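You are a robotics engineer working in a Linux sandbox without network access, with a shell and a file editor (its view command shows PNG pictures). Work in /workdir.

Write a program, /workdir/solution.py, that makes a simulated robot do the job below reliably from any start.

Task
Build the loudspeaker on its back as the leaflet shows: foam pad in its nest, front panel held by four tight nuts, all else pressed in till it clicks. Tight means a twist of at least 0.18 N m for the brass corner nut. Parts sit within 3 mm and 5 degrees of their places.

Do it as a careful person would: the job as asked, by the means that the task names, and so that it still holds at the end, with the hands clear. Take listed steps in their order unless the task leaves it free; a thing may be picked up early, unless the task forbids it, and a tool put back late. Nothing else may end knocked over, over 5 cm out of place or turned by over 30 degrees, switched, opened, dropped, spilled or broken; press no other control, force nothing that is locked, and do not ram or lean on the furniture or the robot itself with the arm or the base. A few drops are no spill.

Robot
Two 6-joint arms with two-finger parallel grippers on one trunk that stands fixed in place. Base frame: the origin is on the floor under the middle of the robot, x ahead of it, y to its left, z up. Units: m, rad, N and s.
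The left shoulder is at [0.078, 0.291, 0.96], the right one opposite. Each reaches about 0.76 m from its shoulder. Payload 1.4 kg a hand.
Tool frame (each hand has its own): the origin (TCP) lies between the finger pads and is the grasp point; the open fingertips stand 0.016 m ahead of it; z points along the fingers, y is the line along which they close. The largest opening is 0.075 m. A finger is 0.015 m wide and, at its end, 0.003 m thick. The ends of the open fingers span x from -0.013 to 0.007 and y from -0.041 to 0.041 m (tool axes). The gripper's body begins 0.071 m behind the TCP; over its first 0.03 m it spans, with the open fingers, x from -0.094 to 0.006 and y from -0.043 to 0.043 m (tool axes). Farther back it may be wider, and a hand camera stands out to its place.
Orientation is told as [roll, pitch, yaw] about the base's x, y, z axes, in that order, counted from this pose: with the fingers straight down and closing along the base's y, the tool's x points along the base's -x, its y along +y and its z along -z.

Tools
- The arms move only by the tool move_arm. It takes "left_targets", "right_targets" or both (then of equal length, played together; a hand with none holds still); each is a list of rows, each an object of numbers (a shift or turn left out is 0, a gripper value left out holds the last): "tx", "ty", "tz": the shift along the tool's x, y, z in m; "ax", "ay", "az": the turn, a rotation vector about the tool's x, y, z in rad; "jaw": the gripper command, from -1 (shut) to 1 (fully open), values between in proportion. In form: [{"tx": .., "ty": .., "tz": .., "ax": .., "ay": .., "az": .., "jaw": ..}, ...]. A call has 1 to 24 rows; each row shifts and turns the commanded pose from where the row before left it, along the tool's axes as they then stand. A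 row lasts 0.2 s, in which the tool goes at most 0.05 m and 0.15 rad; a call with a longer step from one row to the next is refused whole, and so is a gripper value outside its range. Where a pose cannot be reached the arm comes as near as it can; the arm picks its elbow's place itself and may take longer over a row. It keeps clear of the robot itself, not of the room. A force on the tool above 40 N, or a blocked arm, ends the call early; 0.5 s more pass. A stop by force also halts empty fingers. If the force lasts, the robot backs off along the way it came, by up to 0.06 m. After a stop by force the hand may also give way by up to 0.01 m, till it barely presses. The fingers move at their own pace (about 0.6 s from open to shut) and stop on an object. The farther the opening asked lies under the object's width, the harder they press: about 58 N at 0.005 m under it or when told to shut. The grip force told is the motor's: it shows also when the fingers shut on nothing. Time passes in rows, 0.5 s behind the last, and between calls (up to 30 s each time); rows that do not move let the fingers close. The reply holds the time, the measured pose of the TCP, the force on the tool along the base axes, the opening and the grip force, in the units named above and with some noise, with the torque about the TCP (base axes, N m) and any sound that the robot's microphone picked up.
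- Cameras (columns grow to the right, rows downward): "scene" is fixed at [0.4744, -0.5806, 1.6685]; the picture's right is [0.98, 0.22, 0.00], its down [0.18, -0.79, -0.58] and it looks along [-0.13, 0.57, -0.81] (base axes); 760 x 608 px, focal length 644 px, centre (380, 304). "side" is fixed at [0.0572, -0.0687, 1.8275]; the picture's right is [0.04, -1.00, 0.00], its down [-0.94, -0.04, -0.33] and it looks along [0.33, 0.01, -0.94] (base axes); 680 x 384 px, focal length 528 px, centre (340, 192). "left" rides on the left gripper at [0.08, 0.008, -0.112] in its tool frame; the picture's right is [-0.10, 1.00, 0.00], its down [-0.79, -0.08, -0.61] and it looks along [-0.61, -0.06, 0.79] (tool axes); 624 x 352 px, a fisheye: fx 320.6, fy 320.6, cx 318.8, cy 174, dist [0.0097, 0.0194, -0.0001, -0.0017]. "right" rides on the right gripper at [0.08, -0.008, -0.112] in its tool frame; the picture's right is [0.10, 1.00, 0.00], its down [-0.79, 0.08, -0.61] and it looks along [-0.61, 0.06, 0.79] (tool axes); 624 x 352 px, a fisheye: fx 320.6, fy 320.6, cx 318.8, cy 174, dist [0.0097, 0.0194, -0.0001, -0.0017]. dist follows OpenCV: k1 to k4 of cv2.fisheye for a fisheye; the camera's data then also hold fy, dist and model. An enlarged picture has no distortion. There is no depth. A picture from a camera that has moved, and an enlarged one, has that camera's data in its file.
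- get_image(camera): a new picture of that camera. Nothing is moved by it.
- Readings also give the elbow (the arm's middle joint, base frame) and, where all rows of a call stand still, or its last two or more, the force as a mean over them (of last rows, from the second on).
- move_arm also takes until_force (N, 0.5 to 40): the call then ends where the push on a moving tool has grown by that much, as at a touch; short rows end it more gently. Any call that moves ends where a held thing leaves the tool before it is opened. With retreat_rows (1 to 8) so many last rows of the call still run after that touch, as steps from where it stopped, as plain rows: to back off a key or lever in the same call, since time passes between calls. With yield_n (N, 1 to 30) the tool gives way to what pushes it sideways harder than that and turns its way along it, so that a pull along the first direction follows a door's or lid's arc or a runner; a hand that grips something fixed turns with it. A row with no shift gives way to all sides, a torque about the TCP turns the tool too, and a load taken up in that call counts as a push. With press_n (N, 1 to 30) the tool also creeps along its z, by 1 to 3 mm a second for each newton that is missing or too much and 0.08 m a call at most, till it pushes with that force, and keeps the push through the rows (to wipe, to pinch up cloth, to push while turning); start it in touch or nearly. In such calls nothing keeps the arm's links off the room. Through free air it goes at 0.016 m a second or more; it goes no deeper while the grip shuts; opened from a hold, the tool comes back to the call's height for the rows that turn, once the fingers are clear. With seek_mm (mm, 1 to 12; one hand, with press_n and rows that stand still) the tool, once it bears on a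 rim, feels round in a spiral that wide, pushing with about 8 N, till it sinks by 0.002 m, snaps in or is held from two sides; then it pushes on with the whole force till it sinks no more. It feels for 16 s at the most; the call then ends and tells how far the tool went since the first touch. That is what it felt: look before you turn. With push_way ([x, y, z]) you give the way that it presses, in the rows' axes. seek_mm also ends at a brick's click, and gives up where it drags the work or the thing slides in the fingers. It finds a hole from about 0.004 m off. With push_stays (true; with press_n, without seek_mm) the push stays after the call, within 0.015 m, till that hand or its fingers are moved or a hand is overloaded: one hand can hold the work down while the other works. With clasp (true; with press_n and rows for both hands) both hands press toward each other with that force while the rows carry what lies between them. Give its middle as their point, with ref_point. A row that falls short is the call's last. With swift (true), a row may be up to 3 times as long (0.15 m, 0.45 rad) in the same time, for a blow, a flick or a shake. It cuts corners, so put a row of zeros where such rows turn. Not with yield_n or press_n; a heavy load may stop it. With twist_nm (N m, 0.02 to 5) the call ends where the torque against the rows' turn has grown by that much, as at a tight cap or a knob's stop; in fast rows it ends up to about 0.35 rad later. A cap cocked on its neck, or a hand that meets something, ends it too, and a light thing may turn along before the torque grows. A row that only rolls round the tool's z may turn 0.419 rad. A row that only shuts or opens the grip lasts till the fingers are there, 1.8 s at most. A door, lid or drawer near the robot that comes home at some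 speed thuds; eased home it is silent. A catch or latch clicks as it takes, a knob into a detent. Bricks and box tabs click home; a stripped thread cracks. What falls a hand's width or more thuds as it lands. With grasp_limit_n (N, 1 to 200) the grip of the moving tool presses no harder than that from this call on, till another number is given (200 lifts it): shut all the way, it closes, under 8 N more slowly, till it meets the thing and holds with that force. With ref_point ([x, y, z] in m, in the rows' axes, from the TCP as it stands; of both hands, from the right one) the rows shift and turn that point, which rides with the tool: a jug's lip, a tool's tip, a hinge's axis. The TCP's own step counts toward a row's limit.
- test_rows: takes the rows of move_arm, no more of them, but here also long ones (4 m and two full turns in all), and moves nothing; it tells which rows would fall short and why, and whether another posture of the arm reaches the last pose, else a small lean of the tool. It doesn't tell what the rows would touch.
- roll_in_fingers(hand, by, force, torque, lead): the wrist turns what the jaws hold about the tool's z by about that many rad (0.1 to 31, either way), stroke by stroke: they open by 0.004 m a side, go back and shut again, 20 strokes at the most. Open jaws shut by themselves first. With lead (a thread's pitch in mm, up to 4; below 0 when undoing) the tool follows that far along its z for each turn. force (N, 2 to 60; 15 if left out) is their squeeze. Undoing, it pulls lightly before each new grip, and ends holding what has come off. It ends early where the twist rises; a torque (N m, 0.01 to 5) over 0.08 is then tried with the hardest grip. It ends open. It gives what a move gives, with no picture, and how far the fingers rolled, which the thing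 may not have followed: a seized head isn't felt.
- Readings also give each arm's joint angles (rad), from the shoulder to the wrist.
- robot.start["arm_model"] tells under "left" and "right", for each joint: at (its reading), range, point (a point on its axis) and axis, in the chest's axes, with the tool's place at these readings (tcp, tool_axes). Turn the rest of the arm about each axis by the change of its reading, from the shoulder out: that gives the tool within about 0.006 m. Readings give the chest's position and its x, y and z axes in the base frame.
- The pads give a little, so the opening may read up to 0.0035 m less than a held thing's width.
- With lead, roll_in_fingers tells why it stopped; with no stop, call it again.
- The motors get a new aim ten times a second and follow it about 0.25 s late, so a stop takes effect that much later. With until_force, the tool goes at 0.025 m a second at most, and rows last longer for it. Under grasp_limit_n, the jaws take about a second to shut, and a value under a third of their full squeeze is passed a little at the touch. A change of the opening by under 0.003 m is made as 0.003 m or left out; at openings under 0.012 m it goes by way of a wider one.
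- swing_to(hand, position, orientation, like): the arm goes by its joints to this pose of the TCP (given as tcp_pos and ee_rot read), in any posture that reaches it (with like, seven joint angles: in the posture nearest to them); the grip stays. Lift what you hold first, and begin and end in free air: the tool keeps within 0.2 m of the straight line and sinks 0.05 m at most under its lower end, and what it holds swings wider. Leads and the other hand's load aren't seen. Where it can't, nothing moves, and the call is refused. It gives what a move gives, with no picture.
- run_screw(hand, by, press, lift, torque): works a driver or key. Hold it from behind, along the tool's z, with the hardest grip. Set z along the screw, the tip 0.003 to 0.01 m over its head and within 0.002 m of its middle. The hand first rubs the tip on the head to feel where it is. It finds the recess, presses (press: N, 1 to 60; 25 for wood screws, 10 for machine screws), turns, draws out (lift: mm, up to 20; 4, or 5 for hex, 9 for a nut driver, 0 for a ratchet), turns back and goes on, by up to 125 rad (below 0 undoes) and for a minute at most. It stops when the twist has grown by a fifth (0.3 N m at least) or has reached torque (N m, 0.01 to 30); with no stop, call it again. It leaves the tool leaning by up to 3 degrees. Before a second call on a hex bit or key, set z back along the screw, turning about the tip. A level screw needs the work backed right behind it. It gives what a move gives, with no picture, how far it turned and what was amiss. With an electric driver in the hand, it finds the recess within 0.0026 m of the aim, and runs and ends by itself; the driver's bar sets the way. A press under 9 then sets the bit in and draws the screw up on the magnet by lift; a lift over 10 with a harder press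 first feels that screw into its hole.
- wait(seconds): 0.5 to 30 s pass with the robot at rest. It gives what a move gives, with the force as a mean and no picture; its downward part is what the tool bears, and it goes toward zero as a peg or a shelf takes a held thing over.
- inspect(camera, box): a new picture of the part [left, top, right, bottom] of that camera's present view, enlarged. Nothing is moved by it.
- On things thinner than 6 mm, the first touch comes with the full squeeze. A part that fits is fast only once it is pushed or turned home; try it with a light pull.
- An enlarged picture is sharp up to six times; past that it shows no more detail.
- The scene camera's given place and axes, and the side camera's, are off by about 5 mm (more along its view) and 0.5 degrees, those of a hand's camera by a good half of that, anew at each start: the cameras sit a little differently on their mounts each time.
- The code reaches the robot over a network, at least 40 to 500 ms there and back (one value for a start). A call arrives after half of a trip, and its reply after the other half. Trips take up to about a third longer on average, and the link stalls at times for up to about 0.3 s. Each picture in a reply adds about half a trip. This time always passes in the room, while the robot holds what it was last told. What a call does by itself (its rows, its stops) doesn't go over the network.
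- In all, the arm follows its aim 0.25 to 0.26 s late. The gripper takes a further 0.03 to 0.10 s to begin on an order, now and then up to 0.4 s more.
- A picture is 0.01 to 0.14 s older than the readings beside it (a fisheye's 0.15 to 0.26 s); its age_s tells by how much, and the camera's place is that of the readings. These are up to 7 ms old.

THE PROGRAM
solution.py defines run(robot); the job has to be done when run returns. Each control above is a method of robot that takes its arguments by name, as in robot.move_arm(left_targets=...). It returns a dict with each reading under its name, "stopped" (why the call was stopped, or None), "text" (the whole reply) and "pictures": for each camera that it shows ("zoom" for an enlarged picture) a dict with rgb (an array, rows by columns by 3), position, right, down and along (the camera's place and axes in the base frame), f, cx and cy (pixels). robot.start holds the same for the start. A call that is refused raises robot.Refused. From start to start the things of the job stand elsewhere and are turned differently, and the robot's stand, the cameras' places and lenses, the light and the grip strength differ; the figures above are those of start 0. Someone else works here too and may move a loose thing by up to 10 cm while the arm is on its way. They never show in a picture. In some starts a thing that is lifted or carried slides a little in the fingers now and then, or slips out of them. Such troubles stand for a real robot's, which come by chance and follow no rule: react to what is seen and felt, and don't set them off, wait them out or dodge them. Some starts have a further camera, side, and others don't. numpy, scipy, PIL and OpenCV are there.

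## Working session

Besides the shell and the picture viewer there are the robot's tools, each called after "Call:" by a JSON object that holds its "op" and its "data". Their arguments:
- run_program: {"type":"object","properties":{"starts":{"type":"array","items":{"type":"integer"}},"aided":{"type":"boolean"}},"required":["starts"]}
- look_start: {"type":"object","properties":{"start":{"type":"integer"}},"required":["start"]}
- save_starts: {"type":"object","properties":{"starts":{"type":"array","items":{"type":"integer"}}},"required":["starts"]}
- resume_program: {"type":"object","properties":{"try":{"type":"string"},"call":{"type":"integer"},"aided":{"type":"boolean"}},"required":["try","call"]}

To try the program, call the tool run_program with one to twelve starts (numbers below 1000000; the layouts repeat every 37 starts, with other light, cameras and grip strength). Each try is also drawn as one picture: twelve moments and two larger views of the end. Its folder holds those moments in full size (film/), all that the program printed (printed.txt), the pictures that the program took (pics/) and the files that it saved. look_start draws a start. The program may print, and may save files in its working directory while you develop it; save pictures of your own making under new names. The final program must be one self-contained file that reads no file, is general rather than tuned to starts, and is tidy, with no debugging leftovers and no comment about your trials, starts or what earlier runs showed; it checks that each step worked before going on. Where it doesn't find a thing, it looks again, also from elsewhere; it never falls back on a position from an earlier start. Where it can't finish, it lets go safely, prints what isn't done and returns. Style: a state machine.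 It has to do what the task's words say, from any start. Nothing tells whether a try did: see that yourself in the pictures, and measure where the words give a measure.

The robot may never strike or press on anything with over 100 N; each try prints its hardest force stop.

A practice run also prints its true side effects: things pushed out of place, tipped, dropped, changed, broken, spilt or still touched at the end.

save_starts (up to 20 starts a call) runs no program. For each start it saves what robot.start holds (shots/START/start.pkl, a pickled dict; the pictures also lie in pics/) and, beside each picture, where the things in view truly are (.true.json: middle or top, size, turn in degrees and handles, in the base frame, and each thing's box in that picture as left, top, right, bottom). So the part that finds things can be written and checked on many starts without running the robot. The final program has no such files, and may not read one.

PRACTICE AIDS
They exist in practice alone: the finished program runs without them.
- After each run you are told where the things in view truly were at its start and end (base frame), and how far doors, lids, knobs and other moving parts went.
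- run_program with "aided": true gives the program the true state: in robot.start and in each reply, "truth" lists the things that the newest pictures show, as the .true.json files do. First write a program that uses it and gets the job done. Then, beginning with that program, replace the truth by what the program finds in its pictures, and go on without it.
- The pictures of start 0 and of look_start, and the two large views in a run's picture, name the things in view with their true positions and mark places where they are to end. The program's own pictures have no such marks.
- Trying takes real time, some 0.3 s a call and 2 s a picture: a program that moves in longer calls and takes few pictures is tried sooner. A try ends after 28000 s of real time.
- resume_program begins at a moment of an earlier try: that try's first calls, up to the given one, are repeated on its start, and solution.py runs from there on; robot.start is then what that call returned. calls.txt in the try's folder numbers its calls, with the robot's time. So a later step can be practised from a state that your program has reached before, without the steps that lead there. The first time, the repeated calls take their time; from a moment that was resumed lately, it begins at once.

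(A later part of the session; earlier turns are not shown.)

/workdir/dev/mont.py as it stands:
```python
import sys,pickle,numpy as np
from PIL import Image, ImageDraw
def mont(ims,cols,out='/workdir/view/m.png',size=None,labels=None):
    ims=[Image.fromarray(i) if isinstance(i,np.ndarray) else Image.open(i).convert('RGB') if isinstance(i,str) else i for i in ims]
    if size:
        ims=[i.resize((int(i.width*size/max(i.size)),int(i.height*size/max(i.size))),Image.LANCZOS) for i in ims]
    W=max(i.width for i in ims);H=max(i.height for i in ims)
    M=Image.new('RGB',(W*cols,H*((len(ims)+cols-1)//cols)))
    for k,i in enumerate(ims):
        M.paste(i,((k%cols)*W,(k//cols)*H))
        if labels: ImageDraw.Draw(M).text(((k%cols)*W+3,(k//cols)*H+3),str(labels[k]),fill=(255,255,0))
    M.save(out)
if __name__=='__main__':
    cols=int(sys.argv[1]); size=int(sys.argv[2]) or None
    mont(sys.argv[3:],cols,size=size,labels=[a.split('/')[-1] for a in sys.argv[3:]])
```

Call:
{"op": "run_program", "data": {"starts": [79,94,97,89,100,76,88,90,93,77,84,85], "aided": true}}

```text
start 79: the program ran to its end; ended at 700 s after 338 calls; force stops 0; side effects: none; picture: runs/046_start79/film.png
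truly, at the start (base frame, m): yellow foam pad middle [0.494, 0.39, 0.784], turned 8.0 degrees; cream front panel middle [0.426, 0.222, 0.789], turned -90.0 degrees; green crossover board middle [0.339, 0.415, 0.785], turned -143.0 degrees; blue capacitor middle [0.326, 0.347, 0.779], turned -40.0 degrees; brass corner nut middle [0.321, -0.086, 0.776], turned -90.0 degrees; brass corner nut middle [0.321, -0.144, 0.776], turned -90.0 degrees; brass corner nut middle [0.321, -0.202, 0.776], turned -90.0 degrees; brass corner nut middle [0.321, -0.26, 0.776], turned -90.0 degrees; woofer middle [0.506, -0.116, 0.803], turned -90.0 degrees; silver trim ring middle [0.506, -0.256, 0.775], turned -90.0 degrees; tweeter middle [0.37, -0.277, 0.786], turned 49.0 degrees; grey port tube middle [0.386, -0.063, 0.785], turned 124.0 degrees; grey port tube middle [0.287, -0.322, 0.785], turned -63.0 degrees; speaker cabinet middle [0.426, 0.044, 0.823], turned -90.0 degrees; speaker work board middle [0.426, 0.044, 0.773], turned -90.0 degrees; coffee pot middle [0.62, -0.363, 0.805], turned 90.0 degrees
truly, at the end (base frame, m): yellow foam pad middle [0.494, 0.39, 0.784], turned 8.0 degrees; cream front panel middle [0.391, 0.043, 0.86], turned -89.0 degrees; green crossover board middle [0.444, 0.043, 0.795], turned -89.0 degrees; blue capacitor middle [0.328, 0.348, 0.779], turned 47.0 degrees; brass corner nut middle [0.296, -0.017, 0.87], turned -80.0 degrees; brass corner nut middle [0.321, -0.144, 0.776], turned -90.0 degrees; brass corner nut middle [0.321, -0.202, 0.776], turned -90.0 degrees; brass corner nut middle [0.321, -0.26, 0.776], turned -90.0 degrees; woofer middle [0.506, -0.116, 0.803], turned -90.0 degrees; silver trim ring middle [0.506, -0.256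, 0.775], turned -90.0 degrees; tweeter middle [0.37, -0.277, 0.786], turned 49.0 degrees; grey port tube middle [0.391, -0.061, 0.784], turned 45.0 degrees; grey port tube middle [0.262, -0.351, 0.773], turned -160.0 degrees
truly, parts that move: lighter trigger slides from 0 (shut) to 3 (open) mm: -0 at the start, -0 to -0 on the way, -0 at the end; brown carton back bottom flap turns from 90 (shut) to 0 (open) degrees: 0 at the start, 0 to 0 on the way, 0 at the end
nut[0, 90]=0/t0 nut[0, 165]=0/t0 ->t0; cro[0, 90]=108/t108 cro[0, 170]=108/t108 ->t0;
left: [] t 700 cpu 148

start 94: the program ran to its end; ended at 2254 s after 1196 calls; force stops 0; side effects: none; picture: runs/046_start94/film.png
truly, at the start (base frame, m): yellow foam pad middle [0.501, 0.319, 0.784], turned -90.0 degrees; cream front panel middle [0.426, 0.172, 0.789], turned -90.0 degrees; green crossover board middle [0.277, 0.354, 0.785], turned -153.0 degrees; blue capacitor middle [0.607, 0.369, 0.768], turned -23.0 degrees; brass corner nut middle [0.293, -0.107, 0.776], turned -65.0 degrees; brass corner nut middle [0.321, -0.194, 0.776], turned -90.0 degrees; brass corner nut middle [0.321, -0.252, 0.776], turned -90.0 degrees; brass corner nut middle [0.312, -0.305, 0.776], turned 132.0 degrees; woofer middle [0.506, -0.166, 0.803], turned -90.0 degrees; silver trim ring middle [0.506, -0.306, 0.775], turned -90.0 degrees; tweeter middle [0.398, -0.146, 0.786], turned -90.0 degrees; grey port tube middle [0.406, -0.187, 0.785], turned -10.0 degrees; grey port tube middle [0.388, -0.438, 0.773], turned -16.0 degrees; speaker cabinet middle [0.426, -0.006, 0.823], turned -90.0 degrees; speaker work board middle [0.426, -0.006, 0.773], turned -90.0 degrees; loudspeaker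 leaflet middle [0.68, -0.091, 0.893], turned -89.0 degrees
truly, at the end (base frame, m): yellow foam pad middle [0.384, -0.004, 0.794], turned -92.0 degrees; cream front panel middle [0.428, -0.004, 0.86], turned -91.0 degrees; green crossover board middle [0.48, -0.006, 0.795], turned -91.0 degrees; blue capacitor middle [0.48, -0.025, 0.801], turned -96.0 degrees; brass corner nut middle [0.33, -0.059, 0.87], turned 123.0 degrees; brass corner nut middle [0.527, 0.05, 0.87], turned -57.0 degrees; brass corner nut middle [0.333, 0.055, 0.87], turned 157.0 degrees; brass corner nut middle [0.524, -0.064, 0.87], turned 148.0 degrees; woofer middle [0.392, -0.003, 0.856], turned -61.0 degrees; silver trim ring middle [0.392, -0.003, 0.873], turned -46.0 degrees; tweeter middle [0.498, -0.006, 0.866], turned 148.0 degrees; grey port tube middle [0.463, -0.049, 0.855], turned -98.0 degrees; grey port tube middle [0.466, 0.039, 0.855], turned -85.0 degrees; lighter trigger middle [0.565, 0.656, 0.788], slid to -0.0 (shut 0.0, open 0.003)
truly, parts that move: lighter trigger slides from 0 (shut) to 3 (open) mm: -0 at the start, -0 to -0 on the way, -0 at the end; music box lid turns from 0 (shut) to 100 (open) degrees: -0 at the start, -0 to -0 on the way, -0 at the end
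left: [] t 2253 cpu 185 mem 220 nut:SCREW:Stopped nut:INSERT:Stopped nut:RECOVER:Stopped ring:search

start 97: the program ran to its end; ended at 2201 s after 1091 calls; force stops 0; side effects: none; picture: runs/046_start97/film.png
truly, at the start (base frame, m): yellow foam pad middle [0.501, 0.269, 0.784], turned -90.0 degrees; cream front panel middle [0.426, 0.122, 0.789], turned -90.0 degrees; green crossover board middle [0.28, 0.269, 0.785], turned -137.0 degrees; blue capacitor middle [0.397, 0.244, 0.779], turned 47.0 degrees; brass corner nut middle [0.321, -0.186, 0.776], turned -90.0 degrees; brass corner nut middle [0.321, -0.244, 0.776], turned -90.0 degrees; brass corner nut middle [0.289, -0.281, 0.776], turned 81.0 degrees; brass corner nut middle [0.321, -0.36, 0.776], turned -90.0 degrees; woofer middle [0.506, -0.216, 0.803], turned -90.0 degrees; silver trim ring middle [0.506, -0.356, 0.775], turned -90.0 degrees; tweeter middle [0.524, -0.454, 0.78], turned 0.0 degrees; grey port tube middle [0.355, -0.222, 0.785], turned 19.0 degrees; grey port tube middle [0.311, -0.418, 0.785], turned -171.0 degrees; speaker cabinet middle [0.426, -0.056, 0.823], turned -90.0 degrees; speaker work board middle [0.426, -0.056, 0.773], turned -90.0 degrees; loudspeaker leaflet middle [0.685, -0.136, 0.893], turned -90.0 degrees
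truly, at the end (base frame, m): yellow foam pad middle [0.374, -0.052, 0.794], turned -93.0 degrees; cream front panel middle [0.42, -0.053, 0.86], turned -93.0 degrees; green crossover board middle [0.472, -0.056, 0.795], turned -93.0 degrees; blue capacitor middle [0.472, -0.075, 0.801], turned -92.0 degrees; brass corner nut middle [0.321, -0.106, 0.87], turned -92.0 degrees; brass corner nut middle [0.52, -0.001, 0.87], turned 164.0 degrees; brass corner nut middle [0.326, 0.008, 0.87], turned -37.0 degrees; brass corner nut middle [0.515, -0.115, 0.87], turned 147.0 degrees; woofer middle [0.384, -0.051, 0.856], turned -66.0 degrees; silver trim ring middle [0.384, -0.051, 0.873], turned -18.0 degrees; tweeter middle [0.49, -0.056, 0.865], turned 53.0 degrees; grey port tube middle [0.455, -0.099, 0.855], turned -116.0 degrees; grey port tube middle [0.459, -0.011, 0.855], turned -86.0 degrees; lighter trigger middle [0.565, 0.606, 0.788], slid to -0.0 (shut 0.0, open 0.003)
truly, parts that move: lighter trigger slides from 0 (shut) to 3 (open) mm: -0 at the start, -0 to -0 on the way, -0 at the end; coffee mill crank turns from 0 (shut) to 360 (open) degrees: 0 at the start, 0 to 0 on the way, 0 at the end
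left: [] t 2201 cpu 159 mem 214 tweeter:PICK:Stopped tweeter:search

start 89: the program ran to its end; ended at 2308 s after 1157 calls; force stops 0; side effects: none; picture: runs/046_start89/film.png
truly, at the start (base frame, m): yellow foam pad middle [0.451, 0.319, 0.784], turned -90.0 degrees; cream front panel middle [0.376, 0.172, 0.789], turned -90.0 degrees; green crossover board middle [0.221, 0.354, 0.784], turned 21.0 degrees; blue capacitor middle [0.336, 0.287, 0.779], turned -154.0 degrees; brass corner nut middle [0.271, -0.136, 0.776], turned -90.0 degrees; brass corner nut middle [0.271, -0.194, 0.776], turned -90.0 degrees; brass corner nut middle [0.271, -0.252, 0.776], turned -90.0 degrees; brass corner nut middle [0.268, -0.307, 0.776], turned 175.0 degrees; woofer middle [0.456, -0.166, 0.803], turned -90.0 degrees; silver trim ring middle [0.456, -0.306, 0.775], turned -90.0 degrees; tweeter middle [0.348, -0.146, 0.786], turned -90.0 degrees; grey port tube middle [0.328, -0.305, 0.784], turned -143.0 degrees; grey port tube middle [0.303, -0.393, 0.78], turned -69.0 degrees; speaker cabinet middle [0.376, -0.006, 0.823], turned -90.0 degrees; speaker work board middle [0.376, -0.006, 0.773], turned -90.0 degrees; loudspeaker leaflet middle [0.64, -0.097, 0.893], turned -89.0 degrees
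truly, at the end (base frame, m): yellow foam pad middle [0.33, -0.004, 0.794], turned -89.0 degrees; cream front panel middle [0.376, -0.003, 0.86], turned -89.0 degrees; green crossover board middle [0.428, -0.003, 0.795], turned -90.0 degrees; blue capacitor middle [0.428, -0.022, 0.801], turned 41.0 degrees; brass corner nut middle [0.279, -0.061, 0.87], turned 124.0 degrees; brass corner nut middle [0.472, 0.055, 0.87], turned -56.0 degrees; brass corner nut middle [0.278, 0.053, 0.87], turned -48.0 degrees; brass corner nut middle [0.473, -0.059, 0.87], turned -175.0 degrees; woofer middle [0.34, -0.003, 0.856], turned 150.0 degrees; silver trim ring middle [0.34, -0.003, 0.873], turned -29.0 degrees; tweeter middle [0.446, -0.002, 0.865], turned -90.0 degrees; grey port tube middle [0.413, -0.046, 0.855], turned -130.0 degrees; grey port tube middle [0.412, 0.042, 0.855], turned -143.0 degrees; lighter trigger middle [0.515, 0.656, 0.788], slid to -0.0 (shut 0.0, open 0.003); candle lighter middle [0.513, 0.641, 0.772], turned -100.0 degrees; coffee pot middle [0.57, -0.413, 0.805], turned 90.0 degrees
truly, parts that move: lighter trigger slides from 0 (shut) to 3 (open) mm: -0 at the start, -0 to -0 on the way, -0 at the end; music box lid turns from 0 (shut) to 100 (open) degrees: -0 at the start, -0 to -0 on the way, -0 at the end
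left: [] t 2308 cpu 171 mem 252

start 100: the program ran to its end; ended at 2249 s after 1028 calls; force stops 0; side effects: spk nut0 on the floor; picture: runs/046_start100/film.png
truly, at the start (base frame, m): yellow foam pad middle [0.551, 0.269, 0.784], turned -90.0 degrees; cream front panel middle [0.476, 0.122, 0.789], turned -90.0 degrees; green crossover board middle [0.343, 0.317, 0.785], turned 66.0 degrees; blue capacitor middle [0.55, 0.321, 0.779], turned -142.0 degrees; brass corner nut middle [0.339, -0.154, 0.776], turned -163.0 degrees; brass corner nut middle [0.358, -0.246, 0.776], turned 166.0 degrees; brass corner nut middle [0.371, -0.302, 0.776], turned -90.0 degrees; brass corner nut middle [0.371, -0.36, 0.776], turned -90.0 degrees; woofer middle [0.556, -0.216, 0.803], turned -90.0 degrees; silver trim ring middle [0.556, -0.356, 0.775], turned -90.0 degrees; tweeter middle [0.407, -0.203, 0.786], turned -2.0 degrees; grey port tube middle [0.388, -0.414, 0.784], turned -162.0 degrees; grey port tube middle [0.332, -0.39, 0.784], turned 166.0 degrees; speaker cabinet middle [0.476, -0.056, 0.823], turned -90.0 degrees; speaker work board middle [0.476, -0.056, 0.773], turned -90.0 degrees
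truly, at the end (base frame, m): yellow foam pad middle [0.353, -0.052, 0.794], turned -92.0 degrees; cream front panel middle [0.399, -0.052, 0.86], turned -92.0 degrees; green crossover board middle [0.452, -0.055, 0.795], turned -92.0 degrees; blue capacitor middle [0.451, -0.074, 0.801], turned -2.0 degrees; brass corner nut middle [-0.06, -0.232, 0.011], turned -108.0 degrees; brass corner nut middle [0.301, -0.106, 0.87], turned 176.0 degrees; brass corner nut middle [0.499, 0.001, 0.87], turned -66.0 degrees; brass corner nut middle [0.305, 0.008, 0.87], turned 124.0 degrees; woofer middle [0.556, -0.216, 0.803], turned -90.0 degrees; silver trim ring middle [0.556, -0.356, 0.775], turned -90.0 degrees; tweeter middle [0.407, -0.203, 0.786], turned -2.0 degrees; grey port tube middle [0.388, -0.414, 0.784], turned -161.0 degrees; grey port tube middle [0.38, -0.499, 0.779], turned 157.0 degrees
truly, parts that move: lighter trigger slides from 0 (shut) to 3 (open) mm: -0 at the start, -0 to -0 on the way, -0 at the end; music box lid turns from 0 (shut) to 100 (open) degrees: -0 at the start, -0 to -0 on the way, -0 at the end
left: ['nut', 'tube', 'tube', 'tweeter', 'woofer', 'ring'] t 2249 cpu 493 mem 254 nut:STANCE:Lost nut:PICK:Lost nut:search nut:search nut:search nut:search nut:search nut:search nut:search nut:noway nut:noway nut:noway

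start 76: the program ran to its end; ended at 2114 s after 1069 calls; force stops 0; side effects: none; picture: runs/046_start76/film.png
truly, at the start (base frame, m): yellow foam pad middle [0.533, 0.358, 0.784], turned 113.0 degrees; cream front panel middle [0.476, 0.222, 0.789], turned -90.0 degrees; green crossover board middle [0.328, 0.375, 0.785], turned 123.0 degrees; blue capacitor middle [0.45, 0.416, 0.779], turned -21.0 degrees; brass corner nut middle [0.371, -0.086, 0.776], turned -90.0 degrees; brass corner nut middle [0.371, -0.144, 0.776], turned -90.0 degrees; brass corner nut middle [0.371, -0.202, 0.776], turned -90.0 degrees; brass corner nut middle [0.371, -0.26, 0.776], turned -90.0 degrees; woofer middle [0.556, -0.116, 0.803], turned -90.0 degrees; silver trim ring middle [0.556, -0.256, 0.775], turned -90.0 degrees; tweeter middle [0.411, -0.111, 0.786], turned -163.0 degrees; grey port tube middle [0.398, -0.329, 0.783], turned -10.0 degrees; grey port tube middle [0.452, -0.324, 0.785], turned -117.0 degrees; speaker cabinet middle [0.476, 0.044, 0.823], turned -90.0 degrees; speaker work board middle [0.476, 0.044, 0.773], turned -90.0 degrees
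truly, at the end (base frame, m): yellow foam pad middle [0.432, 0.044, 0.794], turned 91.0 degrees; cream front panel middle [0.476, 0.045, 0.86], turned -89.0 degrees; green crossover board middle [0.529, 0.046, 0.795], turned -89.0 degrees; blue capacitor middle [0.529, 0.027, 0.801], turned 91.0 degrees; brass corner nut middle [0.381, -0.013, 0.87], turned -134.0 degrees; brass corner nut middle [0.573, 0.103, 0.87], turned 155.0 degrees; brass corner nut middle [0.379, 0.101, 0.87], turned 85.0 degrees; brass corner nut middle [0.575, -0.011, 0.87], turned -77.0 degrees; woofer middle [0.44, 0.045, 0.856], turned -59.0 degrees; silver trim ring middle [0.44, 0.045, 0.873], turned -45.0 degrees; tweeter middle [0.546, 0.046, 0.865], turned 77.0 degrees; grey port tube middle [0.512, 0.09, 0.855], turned -165.0 degrees; grey port tube middle [0.514, 0.002, 0.855], turned -168.0 degrees
truly, parts that move: lighter trigger slides from 0 (shut) to 3 (open) mm: -0 at the start, -0 to -0 on the way, -0 at the end
left: [] t 2114 cpu 147 mem 216

start 88: the program ran to its end; ended at 1930 s after 1043 calls; force stops 0; side effects: none; picture: runs/046_start88/film.png
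truly, at the start (base frame, m): yellow foam pad middle [0.427, 0.399, 0.784], turned 29.0 degrees; cream front panel middle [0.376, 0.222, 0.789], turned -90.0 degrees; green crossover board middle [0.233, 0.423, 0.787], turned -98.0 degrees; blue capacitor middle [0.232, 0.245, 0.779], turned -52.0 degrees; brass corner nut middle [0.271, -0.086, 0.776], turned -90.0 degrees; brass corner nut middle [0.238, -0.132, 0.776], turned -42.0 degrees; brass corner nut middle [0.238, -0.183, 0.776], turned -104.0 degrees; brass corner nut middle [0.271, -0.26, 0.776], turned -90.0 degrees; woofer middle [0.456, -0.116, 0.803], turned -90.0 degrees; silver trim ring middle [0.456, -0.256, 0.775], turned -90.0 degrees; tweeter middle [0.276, -0.357, 0.775], turned 105.0 degrees; grey port tube middle [0.368, -0.396, 0.773], turned 92.0 degrees; grey port tube middle [0.337, -0.145, 0.784], turned -90.0 degrees; speaker cabinet middle [0.376, 0.044, 0.823], turned -90.0 degrees; speaker work board middle [0.376, 0.044, 0.773], turned -90.0 degrees; loudspeaker leaflet middle [0.628, -0.05, 0.893], turned -90.0 degrees
truly, at the end (base frame, m): yellow foam pad middle [0.332, 0.043, 0.794], turned -90.0 degrees; cream front panel middle [0.379, 0.046, 0.86], turned -90.0 degrees; green crossover board middle [0.43, 0.045, 0.795], turned -90.0 degrees; blue capacitor middle [0.43, 0.026, 0.801], turned 76.0 degrees; brass corner nut middle [0.281, -0.012, 0.87], turned -113.0 degrees; brass corner nut middle [0.475, 0.102, 0.87], turned 150.0 degrees; brass corner nut middle [0.281, 0.102, 0.87], turned -100.0 degrees; brass corner nut middle [0.475, -0.012, 0.87], turned -60.0 degrees; woofer middle [0.343, 0.046, 0.856], turned -60.0 degrees; silver trim ring middle [0.343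, 0.046, 0.873], turned -45.0 degrees; tweeter middle [0.449, 0.046, 0.865], turned -61.0 degrees; grey port tube middle [0.415, 0.09, 0.855], turned 144.0 degrees; grey port tube middle [0.416, 0.002, 0.855], turned 126.0 degrees; lighter trigger middle [0.515, 0.706, 0.788], slid to -0.0 (shut 0.0, open 0.003); coffee pot middle [0.57, -0.363, 0.805], turned 90.0 degrees; candle lighter middle [0.513, 0.691, 0.772], turned -100.0 degrees
truly, parts that move: lighter trigger slides from 0 (shut) to 3 (open) mm: -0 at the start, -0 to -0 on the way, -0 at the end; music box lid turns from 0 (shut) to 100 (open) degrees: -0 at the start, -0 to -0 on the way, -0 at the end; coffee mill crank turns from 0 (shut) to 360 (open) degrees: 0 at the start, 0 to 0 on the way, 0 at the end
left: [] t 1930 cpu 176 mem 256

start 90: the program ran to its end; ended at 2533 s after 1134 calls; force stops 0; side effects: none; picture: runs/046_start90/film.png
truly, at the start (base frame, m): yellow foam pad middle [0.501, 0.369, 0.784], turned -90.0 degrees; cream front panel middle [0.426, 0.222, 0.789], turned -90.0 degrees; green crossover board middle [0.392, 0.412, 0.785], turned -6.0 degrees; blue capacitor middle [0.502, 0.419, 0.779], turned 36.0 degrees; brass corner nut middle [0.321, -0.086, 0.776], turned -90.0 degrees; brass corner nut middle [0.321, -0.144, 0.776], turned -90.0 degrees; brass corner nut middle [0.321, -0.202, 0.776], turned -90.0 degrees; brass corner nut middle [0.291, -0.26, 0.776], turned 56.0 degrees; woofer middle [0.506, -0.116, 0.803], turned -90.0 degrees; silver trim ring middle [0.506, -0.256, 0.775], turned -90.0 degrees; tweeter middle [0.361, -0.262, 0.786], turned -141.0 degrees; grey port tube middle [0.356, -0.124, 0.784], turned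 -71.0 degrees; grey port tube middle [0.295, -0.314, 0.784], turned 125.0 degrees; speaker cabinet middle [0.426, 0.044, 0.823], turned -90.0 degrees; speaker work board middle [0.426, 0.044, 0.773], turned -90.0 degrees
truly, at the end (base frame, m): yellow foam pad middle [0.379, 0.04, 0.794], turned -94.0 degrees; cream front panel middle [0.425, 0.038, 0.86], turned -94.0 degrees; green crossover board middle [0.477, 0.034, 0.795], turned -94.0 degrees; blue capacitor middle [0.476, 0.015, 0.801], turned 162.0 degrees; brass corner nut middle [0.325, -0.013, 0.87], turned -94.0 degrees; brass corner nut middle [0.525, 0.088, 0.87], turned -74.0 degrees; brass corner nut middle [0.332, 0.1, 0.87], turned 84.0 degrees; brass corner nut middle [0.518, -0.026, 0.87], turned -3.0 degrees; woofer middle [0.389, 0.04, 0.856], turned 161.0 degrees; silver trim ring middle [0.389, 0.04, 0.873], turned -48.0 degrees; tweeter middle [0.494, 0.034, 0.865], turned -115.0 degrees; grey port tube middle [0.459, -0.008, 0.855], turned -102.0 degrees; grey port tube middle [0.464, 0.08, 0.855], turned -72.0 degrees
truly, parts that move: lighter trigger slides from 0 (shut) to 3 (open) mm: -0 at the start, -0 to -0 on the way, -0 at the end; music box lid turns from 0 (shut) to 100 (open) degrees: -0 at the start, -0 to -0 on the way, -0 at the end
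left: [] t 2532 cpu 164 mem 219

start 93: the program ran to its end; ended at 2295 s after 1154 calls; force stops 0; side effects: none; picture: runs/046_start93/film.png
truly, at the start (base frame, m): yellow foam pad middle [0.451, 0.219, 0.784], turned -90.0 degrees; cream front panel middle [0.376, 0.072, 0.789], turned -90.0 degrees; green crossover board middle [0.303, 0.266, 0.785], turned -161.0 degrees; blue capacitor middle [0.406, 0.267, 0.779], turned -112.0 degrees; brass corner nut middle [0.271, -0.236, 0.776], turned -90.0 degrees; brass corner nut middle [0.271, -0.294, 0.776], turned -90.0 degrees; brass corner nut middle [0.269, -0.327, 0.776], turned 171.0 degrees; brass corner nut middle [0.271, -0.41, 0.776], turned -90.0 degrees; woofer middle [0.456, -0.266, 0.803], turned -90.0 degrees; silver trim ring middle [0.456, -0.406, 0.775], turned -90.0 degrees; tweeter middle [0.342, -0.468, 0.786], turned 2.0 degrees; grey port tube middle [0.429, -0.507, 0.778], turned -46.0 degrees; grey port tube middle [0.363, -0.406, 0.784], turned -71.0 degrees; speaker cabinet middle [0.376, -0.106, 0.823], turned -90.0 degrees; speaker work board middle [0.376, -0.106, 0.773], turned -90.0 degrees; loudspeaker leaflet middle [0.628, -0.2, 0.893], turned -90.0 degrees
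truly, at the end (base frame, m): yellow foam pad middle [0.451, 0.219, 0.784], turned -90.0 degrees; cream front panel middle [0.376, 0.072, 0.789], turned -90.0 degrees; green crossover board middle [0.428, -0.106, 0.795], turned -90.0 degrees; blue capacitor middle [0.382, 0.346, 0.768], turned -135.0 degrees; brass corner nut middle [0.271, -0.236, 0.776], turned -90.0 degrees; brass corner nut middle [0.271, -0.294, 0.776], turned -90.0 degrees; brass corner nut middle [0.269, -0.327, 0.776], turned 171.0 degrees; brass corner nut middle [0.271, -0.41, 0.776], turned -90.0 degrees; woofer middle [0.456, -0.266, 0.803], turned -90.0 degrees; silver trim ring middle [0.456, -0.406, 0.775], turned -90.0 degrees; tweeter middle [0.342, -0.468, 0.786], turned 2.0 degrees; grey port tube middle [0.429, -0.507, 0.778], turned -46.0 degrees; grey port tube middle [0.363, -0.406, 0.784], turned -71.0 degrees; lighter trigger middle [0.516, 0.555, 0.788], slid to -0.0 (shut 0.0, open 0.003); candle lighter middle [0.513, 0.541, 0.772], turned -100.0 degrees; coffee pot middle [0.57, -0.513, 0.805], turned 90.0 degrees
truly, parts that move: lighter trigger slides from 0 (shut) to 3 (open) mm: -0 at the start, -0 to -0 on the way, -0 at the end
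left: ['capacitor', 'foam', 'panel', 'nut', 'nut', 'nut', 'nut', 'tube', 'tube', 'tweeter', 'woofer', 'ring'] t 2295 cpu 553 mem 255

start 77: the program ran to its end; ended at 2094 s after 1175 calls; force stops 0; side effects: none; picture: runs/046_start77/film.png
truly, at the start (base frame, m): yellow foam pad middle [0.451, 0.319, 0.784], turned -90.0 degrees; cream front panel middle [0.376, 0.172, 0.789], turned -90.0 degrees; green crossover board middle [0.351, 0.365, 0.785], turned -125.0 degrees; blue capacitor middle [0.235, 0.19, 0.779], turned -96.0 degrees; brass corner nut middle [0.273, -0.112, 0.776], turned 5.0 degrees; brass corner nut middle [0.274, -0.177, 0.776], turned 151.0 degrees; brass corner nut middle [0.271, -0.252, 0.776], turned -90.0 degrees; brass corner nut middle [0.271, -0.31, 0.776], turned -90.0 degrees; woofer middle [0.456, -0.166, 0.803], turned -90.0 degrees; silver trim ring middle [0.456, -0.306, 0.775], turned -90.0 degrees; tweeter middle [0.338, -0.112, 0.786], turned 138.0 degrees; grey port tube middle [0.32, -0.359, 0.785], turned 28.0 degrees; grey port tube middle [0.297, -0.23, 0.785], turned 166.0 degrees; speaker cabinet middle [0.376, -0.006, 0.823], turned -90.0 degrees; speaker work board middle [0.376, -0.006, 0.773], turned -90.0 degrees; loudspeaker leaflet middle [0.632, -0.095, 0.893], turned -91.0 degrees
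truly, at the end (base frame, m): yellow foam pad middle [0.33, -0.004, 0.794], turned -87.0 degrees; cream front panel middle [0.376, -0.001, 0.86], turned -87.0 degrees; green crossover board middle [0.428, 0.001, 0.795], turned -88.0 degrees; blue capacitor middle [0.429, -0.018, 0.801], turned 63.0 degrees; brass corner nut middle [0.282, -0.063, 0.87], turned 0.0 degrees; brass corner nut middle [0.47, 0.061, 0.87], turned 172.0 degrees; brass corner nut middle [0.276, 0.051, 0.87], turned 24.0 degrees; brass corner nut middle [0.476, -0.053, 0.87], turned 85.0 degrees; woofer middle [0.341, -0.003, 0.856], turned 154.0 degrees; silver trim ring middle [0.341, -0.003, 0.873], turned -27.0 degrees; tweeter middle [0.446, 0.002, 0.865], turned 126.0 degrees; grey port tube middle [0.411, 0.045, 0.855], turned -110.0 degrees; grey port tube middle [0.416, -0.043, 0.855], turned 174.0 degrees; lighter trigger middle [0.515, 0.656, 0.788], slid to -0.0 (shut 0.0, open 0.003); candle lighter middle [0.513, 0.641, 0.772], turned -100.0 degrees; coffee pot middle [0.57, -0.413, 0.805], turned 90.0 degrees
truly, parts that move: lighter trigger slides from 0 (shut) to 3 (open) mm: -0 at the start, -0 to -0 on the way, -0 at the end
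left: [] t 2094 cpu 172 mem 253 crossover:INSERT:Trouble panel:INSERT:Trouble

start 84: the program ran to its end; ended at 2402 s after 1293 calls; force stops 0; side effects: none; picture: runs/046_start84/film.png
truly, at the start (base frame, m): yellow foam pad middle [0.551, 0.269, 0.784], turned -90.0 degrees; cream front panel middle [0.476, 0.122, 0.789], turned -90.0 degrees; green crossover board middle [0.336, 0.301, 0.785], turned 78.0 degrees; blue capacitor middle [0.328, 0.211, 0.779], turned -33.0 degrees; brass corner nut middle [0.371, -0.161, 0.776], turned 164.0 degrees; brass corner nut middle [0.371, -0.244, 0.776], turned -90.0 degrees; brass corner nut middle [0.371, -0.302, 0.776], turned -90.0 degrees; brass corner nut middle [0.371, -0.36, 0.776], turned -90.0 degrees; woofer middle [0.556, -0.216, 0.803], turned -90.0 degrees; silver trim ring middle [0.556, -0.356, 0.775], turned -90.0 degrees; tweeter middle [0.33, -0.005, 0.786], turned -91.0 degrees; grey port tube middle [0.448, -0.271, 0.79], turned -90.0 degrees; grey port tube middle [0.495, -0.448, 0.78], turned -78.0 degrees; speaker cabinet middle [0.476, -0.056, 0.823], turned -90.0 degrees; speaker work board middle [0.476, -0.056, 0.773], turned -90.0 degrees
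truly, at the end (base frame, m): yellow foam pad middle [0.433, -0.057, 0.794], turned -92.0 degrees; cream front panel middle [0.477, -0.058, 0.86], turned -92.0 degrees; green crossover board middle [0.53, -0.061, 0.795], turned -92.0 degrees; blue capacitor middle [0.529, -0.079, 0.801], turned 133.0 degrees; brass corner nut middle [0.379, -0.112, 0.87], turned 138.0 degrees; brass corner nut middle [0.577, -0.005, 0.87], turned -69.0 degrees; brass corner nut middle [0.383, 0.002, 0.87], turned 160.0 degrees; brass corner nut middle [0.573, -0.119, 0.87], turned 80.0 degrees; woofer middle [0.441, -0.057, 0.856], turned 163.0 degrees; silver trim ring middle [0.441, -0.057, 0.873], turned -62.0 degrees; tweeter middle [0.547, -0.06, 0.865], turned -94.0 degrees; grey port tube middle [0.512, -0.103, 0.855], turned 157.0 degrees; grey port tube middle [0.516, -0.015, 0.855], turned 110.0 degrees
truly, parts that move: lighter trigger slides from 0 (shut) to 3 (open) mm: -0 at the start, -0 to -0 on the way, -0 at the end; music box lid turns from 0 (shut) to 100 (open) degrees: -0 at the start, -0 to -0 on the way, -0 at the end
left: [] t 2402 cpu 202 mem 237 crossover:SET_DOWN:Stopped crossover:search nut:SCREW:Stopped tube:INSERT:Trouble tube:SET_DOWN:Stopped tube:search

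start 85: the program ran to its end; ended at 2848 s after 1312 calls; force stops 0; side effects: none; picture: runs/046_start85/film.png
truly, at the start (base frame, m): yellow foam pad middle [0.601, 0.369, 0.784], turned -90.0 degrees; cream front panel middle [0.526, 0.222, 0.789], turned -90.0 degrees; green crossover board middle [0.379, 0.425, 0.785], turned 92.0 degrees; blue capacitor middle [0.376, 0.145, 0.779], turned -79.0 degrees; brass corner nut middle [0.421, -0.086, 0.776], turned -90.0 degrees; brass corner nut middle [0.421, -0.144, 0.776], turned -90.0 degrees; brass corner nut middle [0.421, -0.202, 0.776], turned -90.0 degrees; brass corner nut middle [0.421, -0.26, 0.776], turned -90.0 degrees; woofer middle [0.606, -0.116, 0.803], turned -90.0 degrees; silver trim ring middle [0.606, -0.256, 0.775], turned -90.0 degrees; tweeter middle [0.471, -0.071, 0.786], turned -70.0 degrees; grey port tube middle [0.383, -0.32, 0.784], turned -162.0 degrees; grey port tube middle [0.448, -0.164, 0.784], turned -156.0 degrees; speaker cabinet middle [0.526, 0.044, 0.823], turned -90.0 degrees; speaker work board middle [0.526, 0.044, 0.773], turned -90.0 degrees
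truly, at the end (base frame, m): yellow foam pad middle [0.484, 0.036, 0.794], turned 90.0 degrees; cream front panel middle [0.53, 0.037, 0.86], turned -90.0 degrees; green crossover board middle [0.582, 0.037, 0.795], turned -90.0 degrees; blue capacitor middle [0.582, 0.018, 0.801], turned 11.0 degrees; brass corner nut middle [0.433, -0.019, 0.87], turned 119.0 degrees; brass corner nut middle [0.628, 0.094, 0.87], turned -104.0 degrees; brass corner nut middle [0.434, 0.095, 0.87], turned -67.0 degrees; brass corner nut middle [0.627, -0.02, 0.87], turned -69.0 degrees; woofer middle [0.494, 0.037, 0.856], turned -75.0 degrees; silver trim ring middle [0.494, 0.037, 0.873], turned -59.0 degrees; tweeter middle [0.6, 0.037, 0.865], turned -101.0 degrees; grey port tube middle [0.567, 0.081, 0.855], turned -104.0 degrees; grey port tube middle [0.567, -0.007, 0.855], turned -98.0 degrees
truly, parts that move: lighter trigger slides from 0 (shut) to 3 (open) mm: -0 at the start, -0 to -0 on the way, -0 at the end; music box lid turns from 0 (shut) to 100 (open) degrees: -0 at the start, -0 to -0 on the way, -0 at the end; brown carton back bottom flap turns from 90 (shut) to 0 (open) degrees: 0 at the start, 0 to 0 on the way, 0 at the end; brown carton left bottom flap turns from 90 (shut) to 0 (open) degrees: 0 at the start, 0 to 0 on the way, 0 at the end
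left: [] t 2848 cpu 174 mem 206 nut:SCREW:Trouble
```

```bash
cd /workdir; grep -E "plan capacitor" runs/046_start93/log.txt | head -8 | cut -c1-140; n=$(grep -n "plan capacitor" runs/046_start93/log.txt | sed -n 4p | cut -d: -f1); sed -n "$n,$((n+26))p" runs/046_start93/log.txt | cut -c1-150
```

```text
   plan capacitor left 2.4 relay to [-30.0 440.7 9.2] -22/25/0 90/25/0 G [-11.7 0.0 6.7] open [38.0 38.0]
   plan capacitor left 1.4 relay to [-24.3 444.4 9.5] -90/-0/0 -45/0/0 G [12.0 0.0 8.0] open [38.0 38.0]
   plan capacitor left 1.4 relay to [0.1 459.9 9.5] -45/0/-0 -45/0/0 G [12.0 0.0 30.0] open [38.0 38.0]
   plan capacitor left 1.4 relay to [0.1 459.9 9.5] -45/0/1 -45/0/0 G [12.0 0.0 30.0] open [38.0 38.0]
   plan capacitor left 1.4 relay to [0.1 459.9 9.5] -44/0/0 -45/0/0 G [12.0 0.0 30.0] open [38.0 38.0]
   plan capacitor left 1.4 relay to [0.1 459.9 9.5] -45/0/2 -45/0/0 G [12.0 0.0 30.0] open [38.0 38.0]
   plan capacitor left 1.4 relay to [0.1 459.9 9.5] -45/0/0 -45/0/0 G [12.0 0.0 30.0] open [38.0 38.0]
   plan capacitor left 1.4 relay to [0.1 459.9 9.5] -45/-0/0 -45/0/0 G [12.0 0.0 30.0] open [38.0 38.0]
   plan capacitor left 1.4 relay to [0.1 459.9 9.5] -45/0/1 -45/0/0 G [12.0 0.0 30.0] open [38.0 38.0]
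PICK capacitor c175 t321 u141 r992
   silver 0.00
   see capacitor l -45/0/1 0.62 moved [1.5 -1.0 0.3] 0.2deg tilt 90 err [-2.1 3.1 1.5] y-135 t90 #23
   trim -44/1/0 [-1.0 0.7 0.3] -> [0.4 0.2 0.7] 1 calls
   jaw 0 -> 14.3
   silver 0.21
   see capacitor l -44/1/1 0.68 moved [0.4 -0.2 0.1] 0.7deg tilt 91 err [-2.9 1.9 1.4] y-134 t90 #24
SET_DOWN capacitor c185 t346 u141 r1022
   held 0.75 [-0.1 -0.0 -0.7 -0.0 -4.3 -0.4] w 14.3 err [-2.1 1.4 2.0] y-134 t90 #25
   jaw 38 -> 38.4
LOOK capacitor c192 t355 u141 r1038
   silver 0.00
   see capacitor l 120/-10/-0 0.68 moved [-2.0 0.3 -1.7] 0.4deg tilt 90 err [-0.1 2.0 1.7] y-134 t90 #26
PLAN capacitor c196 t364 u141 r1048
   plan capacitor left 1.4 relay to [0.1 459.9 9.5] -44/0/0 -45/0/0 G [12.0 0.0 30.0] open [38.0 38.0]
PICK capacitor c196 t364 u150 r1056
   silver 0.00
   see capacitor l -44/0/0 0.62 moved [1.5 -1.1 0.3] 0.2deg tilt 90 err [-1.6 3.1 1.4] y-134 t90 #27
   trim -44/2/-1 [0.2 2.2 -2.2] -> [-1.1 -1.2 -2.3] 3 calls
   jaw 0 -> 14.6
   silver 0.24
   see capacitor l -44/2/-1 0.66 moved [0.1 0.1 -0.0] 1.6deg tilt 91 err [-2.6 1.1 1.4] y-133 t90 #28
SET_DOWN capacitor c208 t391 u150 r1086
   held 0.73 [-0.0 0.1 -0.0 -0.0 -1.4 -0.1] w 14.6 err [-2.8 3.7 2.5] y-133 t89 #29
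   jaw 38 -> 37.5
LOOK capacitor c215 t400 u150 r1102
```

```bash
cd /workdir && n=$(grep -n "TROUBLE" runs/046_start100/log.txt | head -1 | cut -d: -f1); sed -n "$((n-32)),$((n+24))p" runs/046_start100/log.txt | grep -v "^   cabinet" | cut -c1-150
```

```text
   see panel r 150/-10/-0 0.88 moved [-0.3 0.5 -0.5] 0.4deg tilt 0 err [-1.2 0.5 -0.3] y-90 t0 at [-1.0 1.0 89.5] #49
LOOK nut c302 t558 u127 r1422
   see nut r -75/-10/-1 0.77 moved [0.2 -0.5 0.7] 7.5deg tilt 8 err [-0.6 1.7 -0.1] y-163 t0 #50
PLAN nut c306 t567 u128 r1433
   plan nut right 2.7 final -90/-18/1 -75/-25/0 G [6.9 0.0 19.0] open [44.5 44.5]
PICK nut c306 t567 u128 r1433
   see nut r -90/-17/1 0.71 moved [0.1 0.2 -0.0] 0.1deg tilt 8 err [-0.7 1.5 -0.1] y-163 t0 #51
   trim -90/-18/2 [-1.2 -1.4 -1.4] -> [0.8 -0.6 0.5] 2 calls
   jaw 0 -> 20.5
   see nut r -90/-18/2 0.62 moved [0.1 -1.7 -0.5] 3.3deg tilt 11 err [-0.4 3.2 1.3] y-156 t2 #52
INSERT nut c315 t580 u128 r1449
   held 0.46 [-0.3 0.1 -0.1 -0.1 -13.4 0.4] w 20.5 err [-0.6 2.1 2.0] y-143 t11 #53
   stud 0.00/0 [0.0 0.0 0.0]
   held 0.49 [0.0 -0.3 0.2 -0.0 0.2 -0.0] w 20.5 err [-0.4 3.2 2.6] y-142 t12 #56
   peck -75/-29/-3 [-3.1 0.9 8.9] lag [-2.3 26.4 -12.6 12.6 11.0 -1.1]
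   landed 0.64 off [-1.95 0.34 -1.8] tilt 1.0 Fz 1.5 #59
   peck -75/-29/-3 [-1.3 -0.2 8.4] lag [-0.5 25.0 -12.2 10.5 9.6 -1.7]
   landed 0.63 off [-1.13 -0.32 -3.3] tilt 0.7 Fz 1.9 #61
      ! 329 heard: thud
   jaw 44 -> 44.4
STANCE nut c330 t598 u129 r1489
   nut 0.05 height -99.0 err [55.4 -134.5 -104.7] y166 t0 at [-42.0 -191.0 5.5] #63
   nut 0.00 height -99.0 err [55.9 -133.7 -104.7] y166 t0 at [-42.0 -191.0 5.5] #65
   nut 0.06 height -99.0 err [55.5 -133.8 -104.7] y166 t0 at [-42.0 -191.0 5.5] #67
   TROUBLE Lost('the nut is not on its stud')
RECOVER nut c342 t619 u130 r1511
nut: the nut is not on its stud
   jaw 62 -> 61.6
LOOK nut c346 t625 u131 r1515
   see nut r 150/-10/0 0.57 moved [2.7 -8.4 -5.8] 92.4deg tilt 92 err [52.8 -125.4 -98.8] y166 t0 #68
PLAN nut c348 t627 u131 r1519
   plan nut right 4.1 relay to [-46.6 -316.5 18.9] -90/-37/0 45/35/0 G [-12.1 0.0 11.6] open [44.5 44.5]
PICK nut c348 t627 u147 r1535
   see nut r -90/-37/0 0.60 moved [-4.4 -0.2 0.1] 1.2deg tilt 91 err [57.2 -125.3 -99.0] y166 t0 #69
   trim -90/-36/0 [0.6 -0.6 0.2] -> [0.6 -0.6 0.2] 0 calls
   jaw 0 -> 0.0
   TROUBLE Lost('the fingers missed the nut')
RECOVER nut c356 t660 u147 r1562
nut: the fingers missed the nut
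   jaw 12 -> 12.1
SEARCH nut c360 t666 u147 r1577
   search nut 8 0.47[-92.3 131.0 11.6] 0.38[-31.4 -281.4 8.5] 0.33[-93.7 228.3 11.2] 0.24[-2.4 158.6 12.3] 0.14[-140.0 -23.8 104.3]
   stock cpu 4
LOOK nut c371 t679 u152 r1601
   see nut r -90/-10/0 0.70 moved [-0.6 1.2 2.9] 0.9deg tilt 0 err [-0.8 -0.0 -0.5] y166 t0 #70
PLAN nut c374 t689 u152 r1609
   plan nut right 1.5 final -90/-0/-0 -60/0/0 G [-1.0 0.0 19.0] open [44.5 44.5]
PICK nut c374 t689 u152 r1609
   see nut r -90/0/0 0.60 moved [0.3 -0.5 0.1] 0.0deg tilt 0 err [-1.1 0.5 -0.6] y166 t0 #71
```

```bash
cd /workdir && python3 dev/mont.py 3 420 runs/046_start100/my0{50,52,56,61,63,68}_*; sed -n 322,333p runs/046_start100/calls.txt | tr '\n' ';'; grep -A3 "^INSERT nut c315" runs/046_start100/log.txt | grep cabinet | cut -c1-150
```

```text
322 586.1 s inspect;323 586.4 s inspect;324 589.8 s move_arm;325 589.9 s inspect;326 593.3 s move_arm;327 593.4 s inspect;328 594.9 s move_arm;329 595.9 s move_arm;330 598.0 s move_arm;331 599.8 s move_arm;332 601.5 s move_arm;333 603.5 s move_arm;   cabinet 0.59/255 [-0.8 0.8 1.9] [2.0 -4.4 5.2] total [-76.8 1.7 -4.9] true [-76.0 1.0 -1570.8] #54
   cabinet 0.58/250 [-0.4 -0.2 1.9] [1.6 -4.1 0.4] total [-76.8 1.7 -4.5] true [-76.0 1.0 -1570.8] #55
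```

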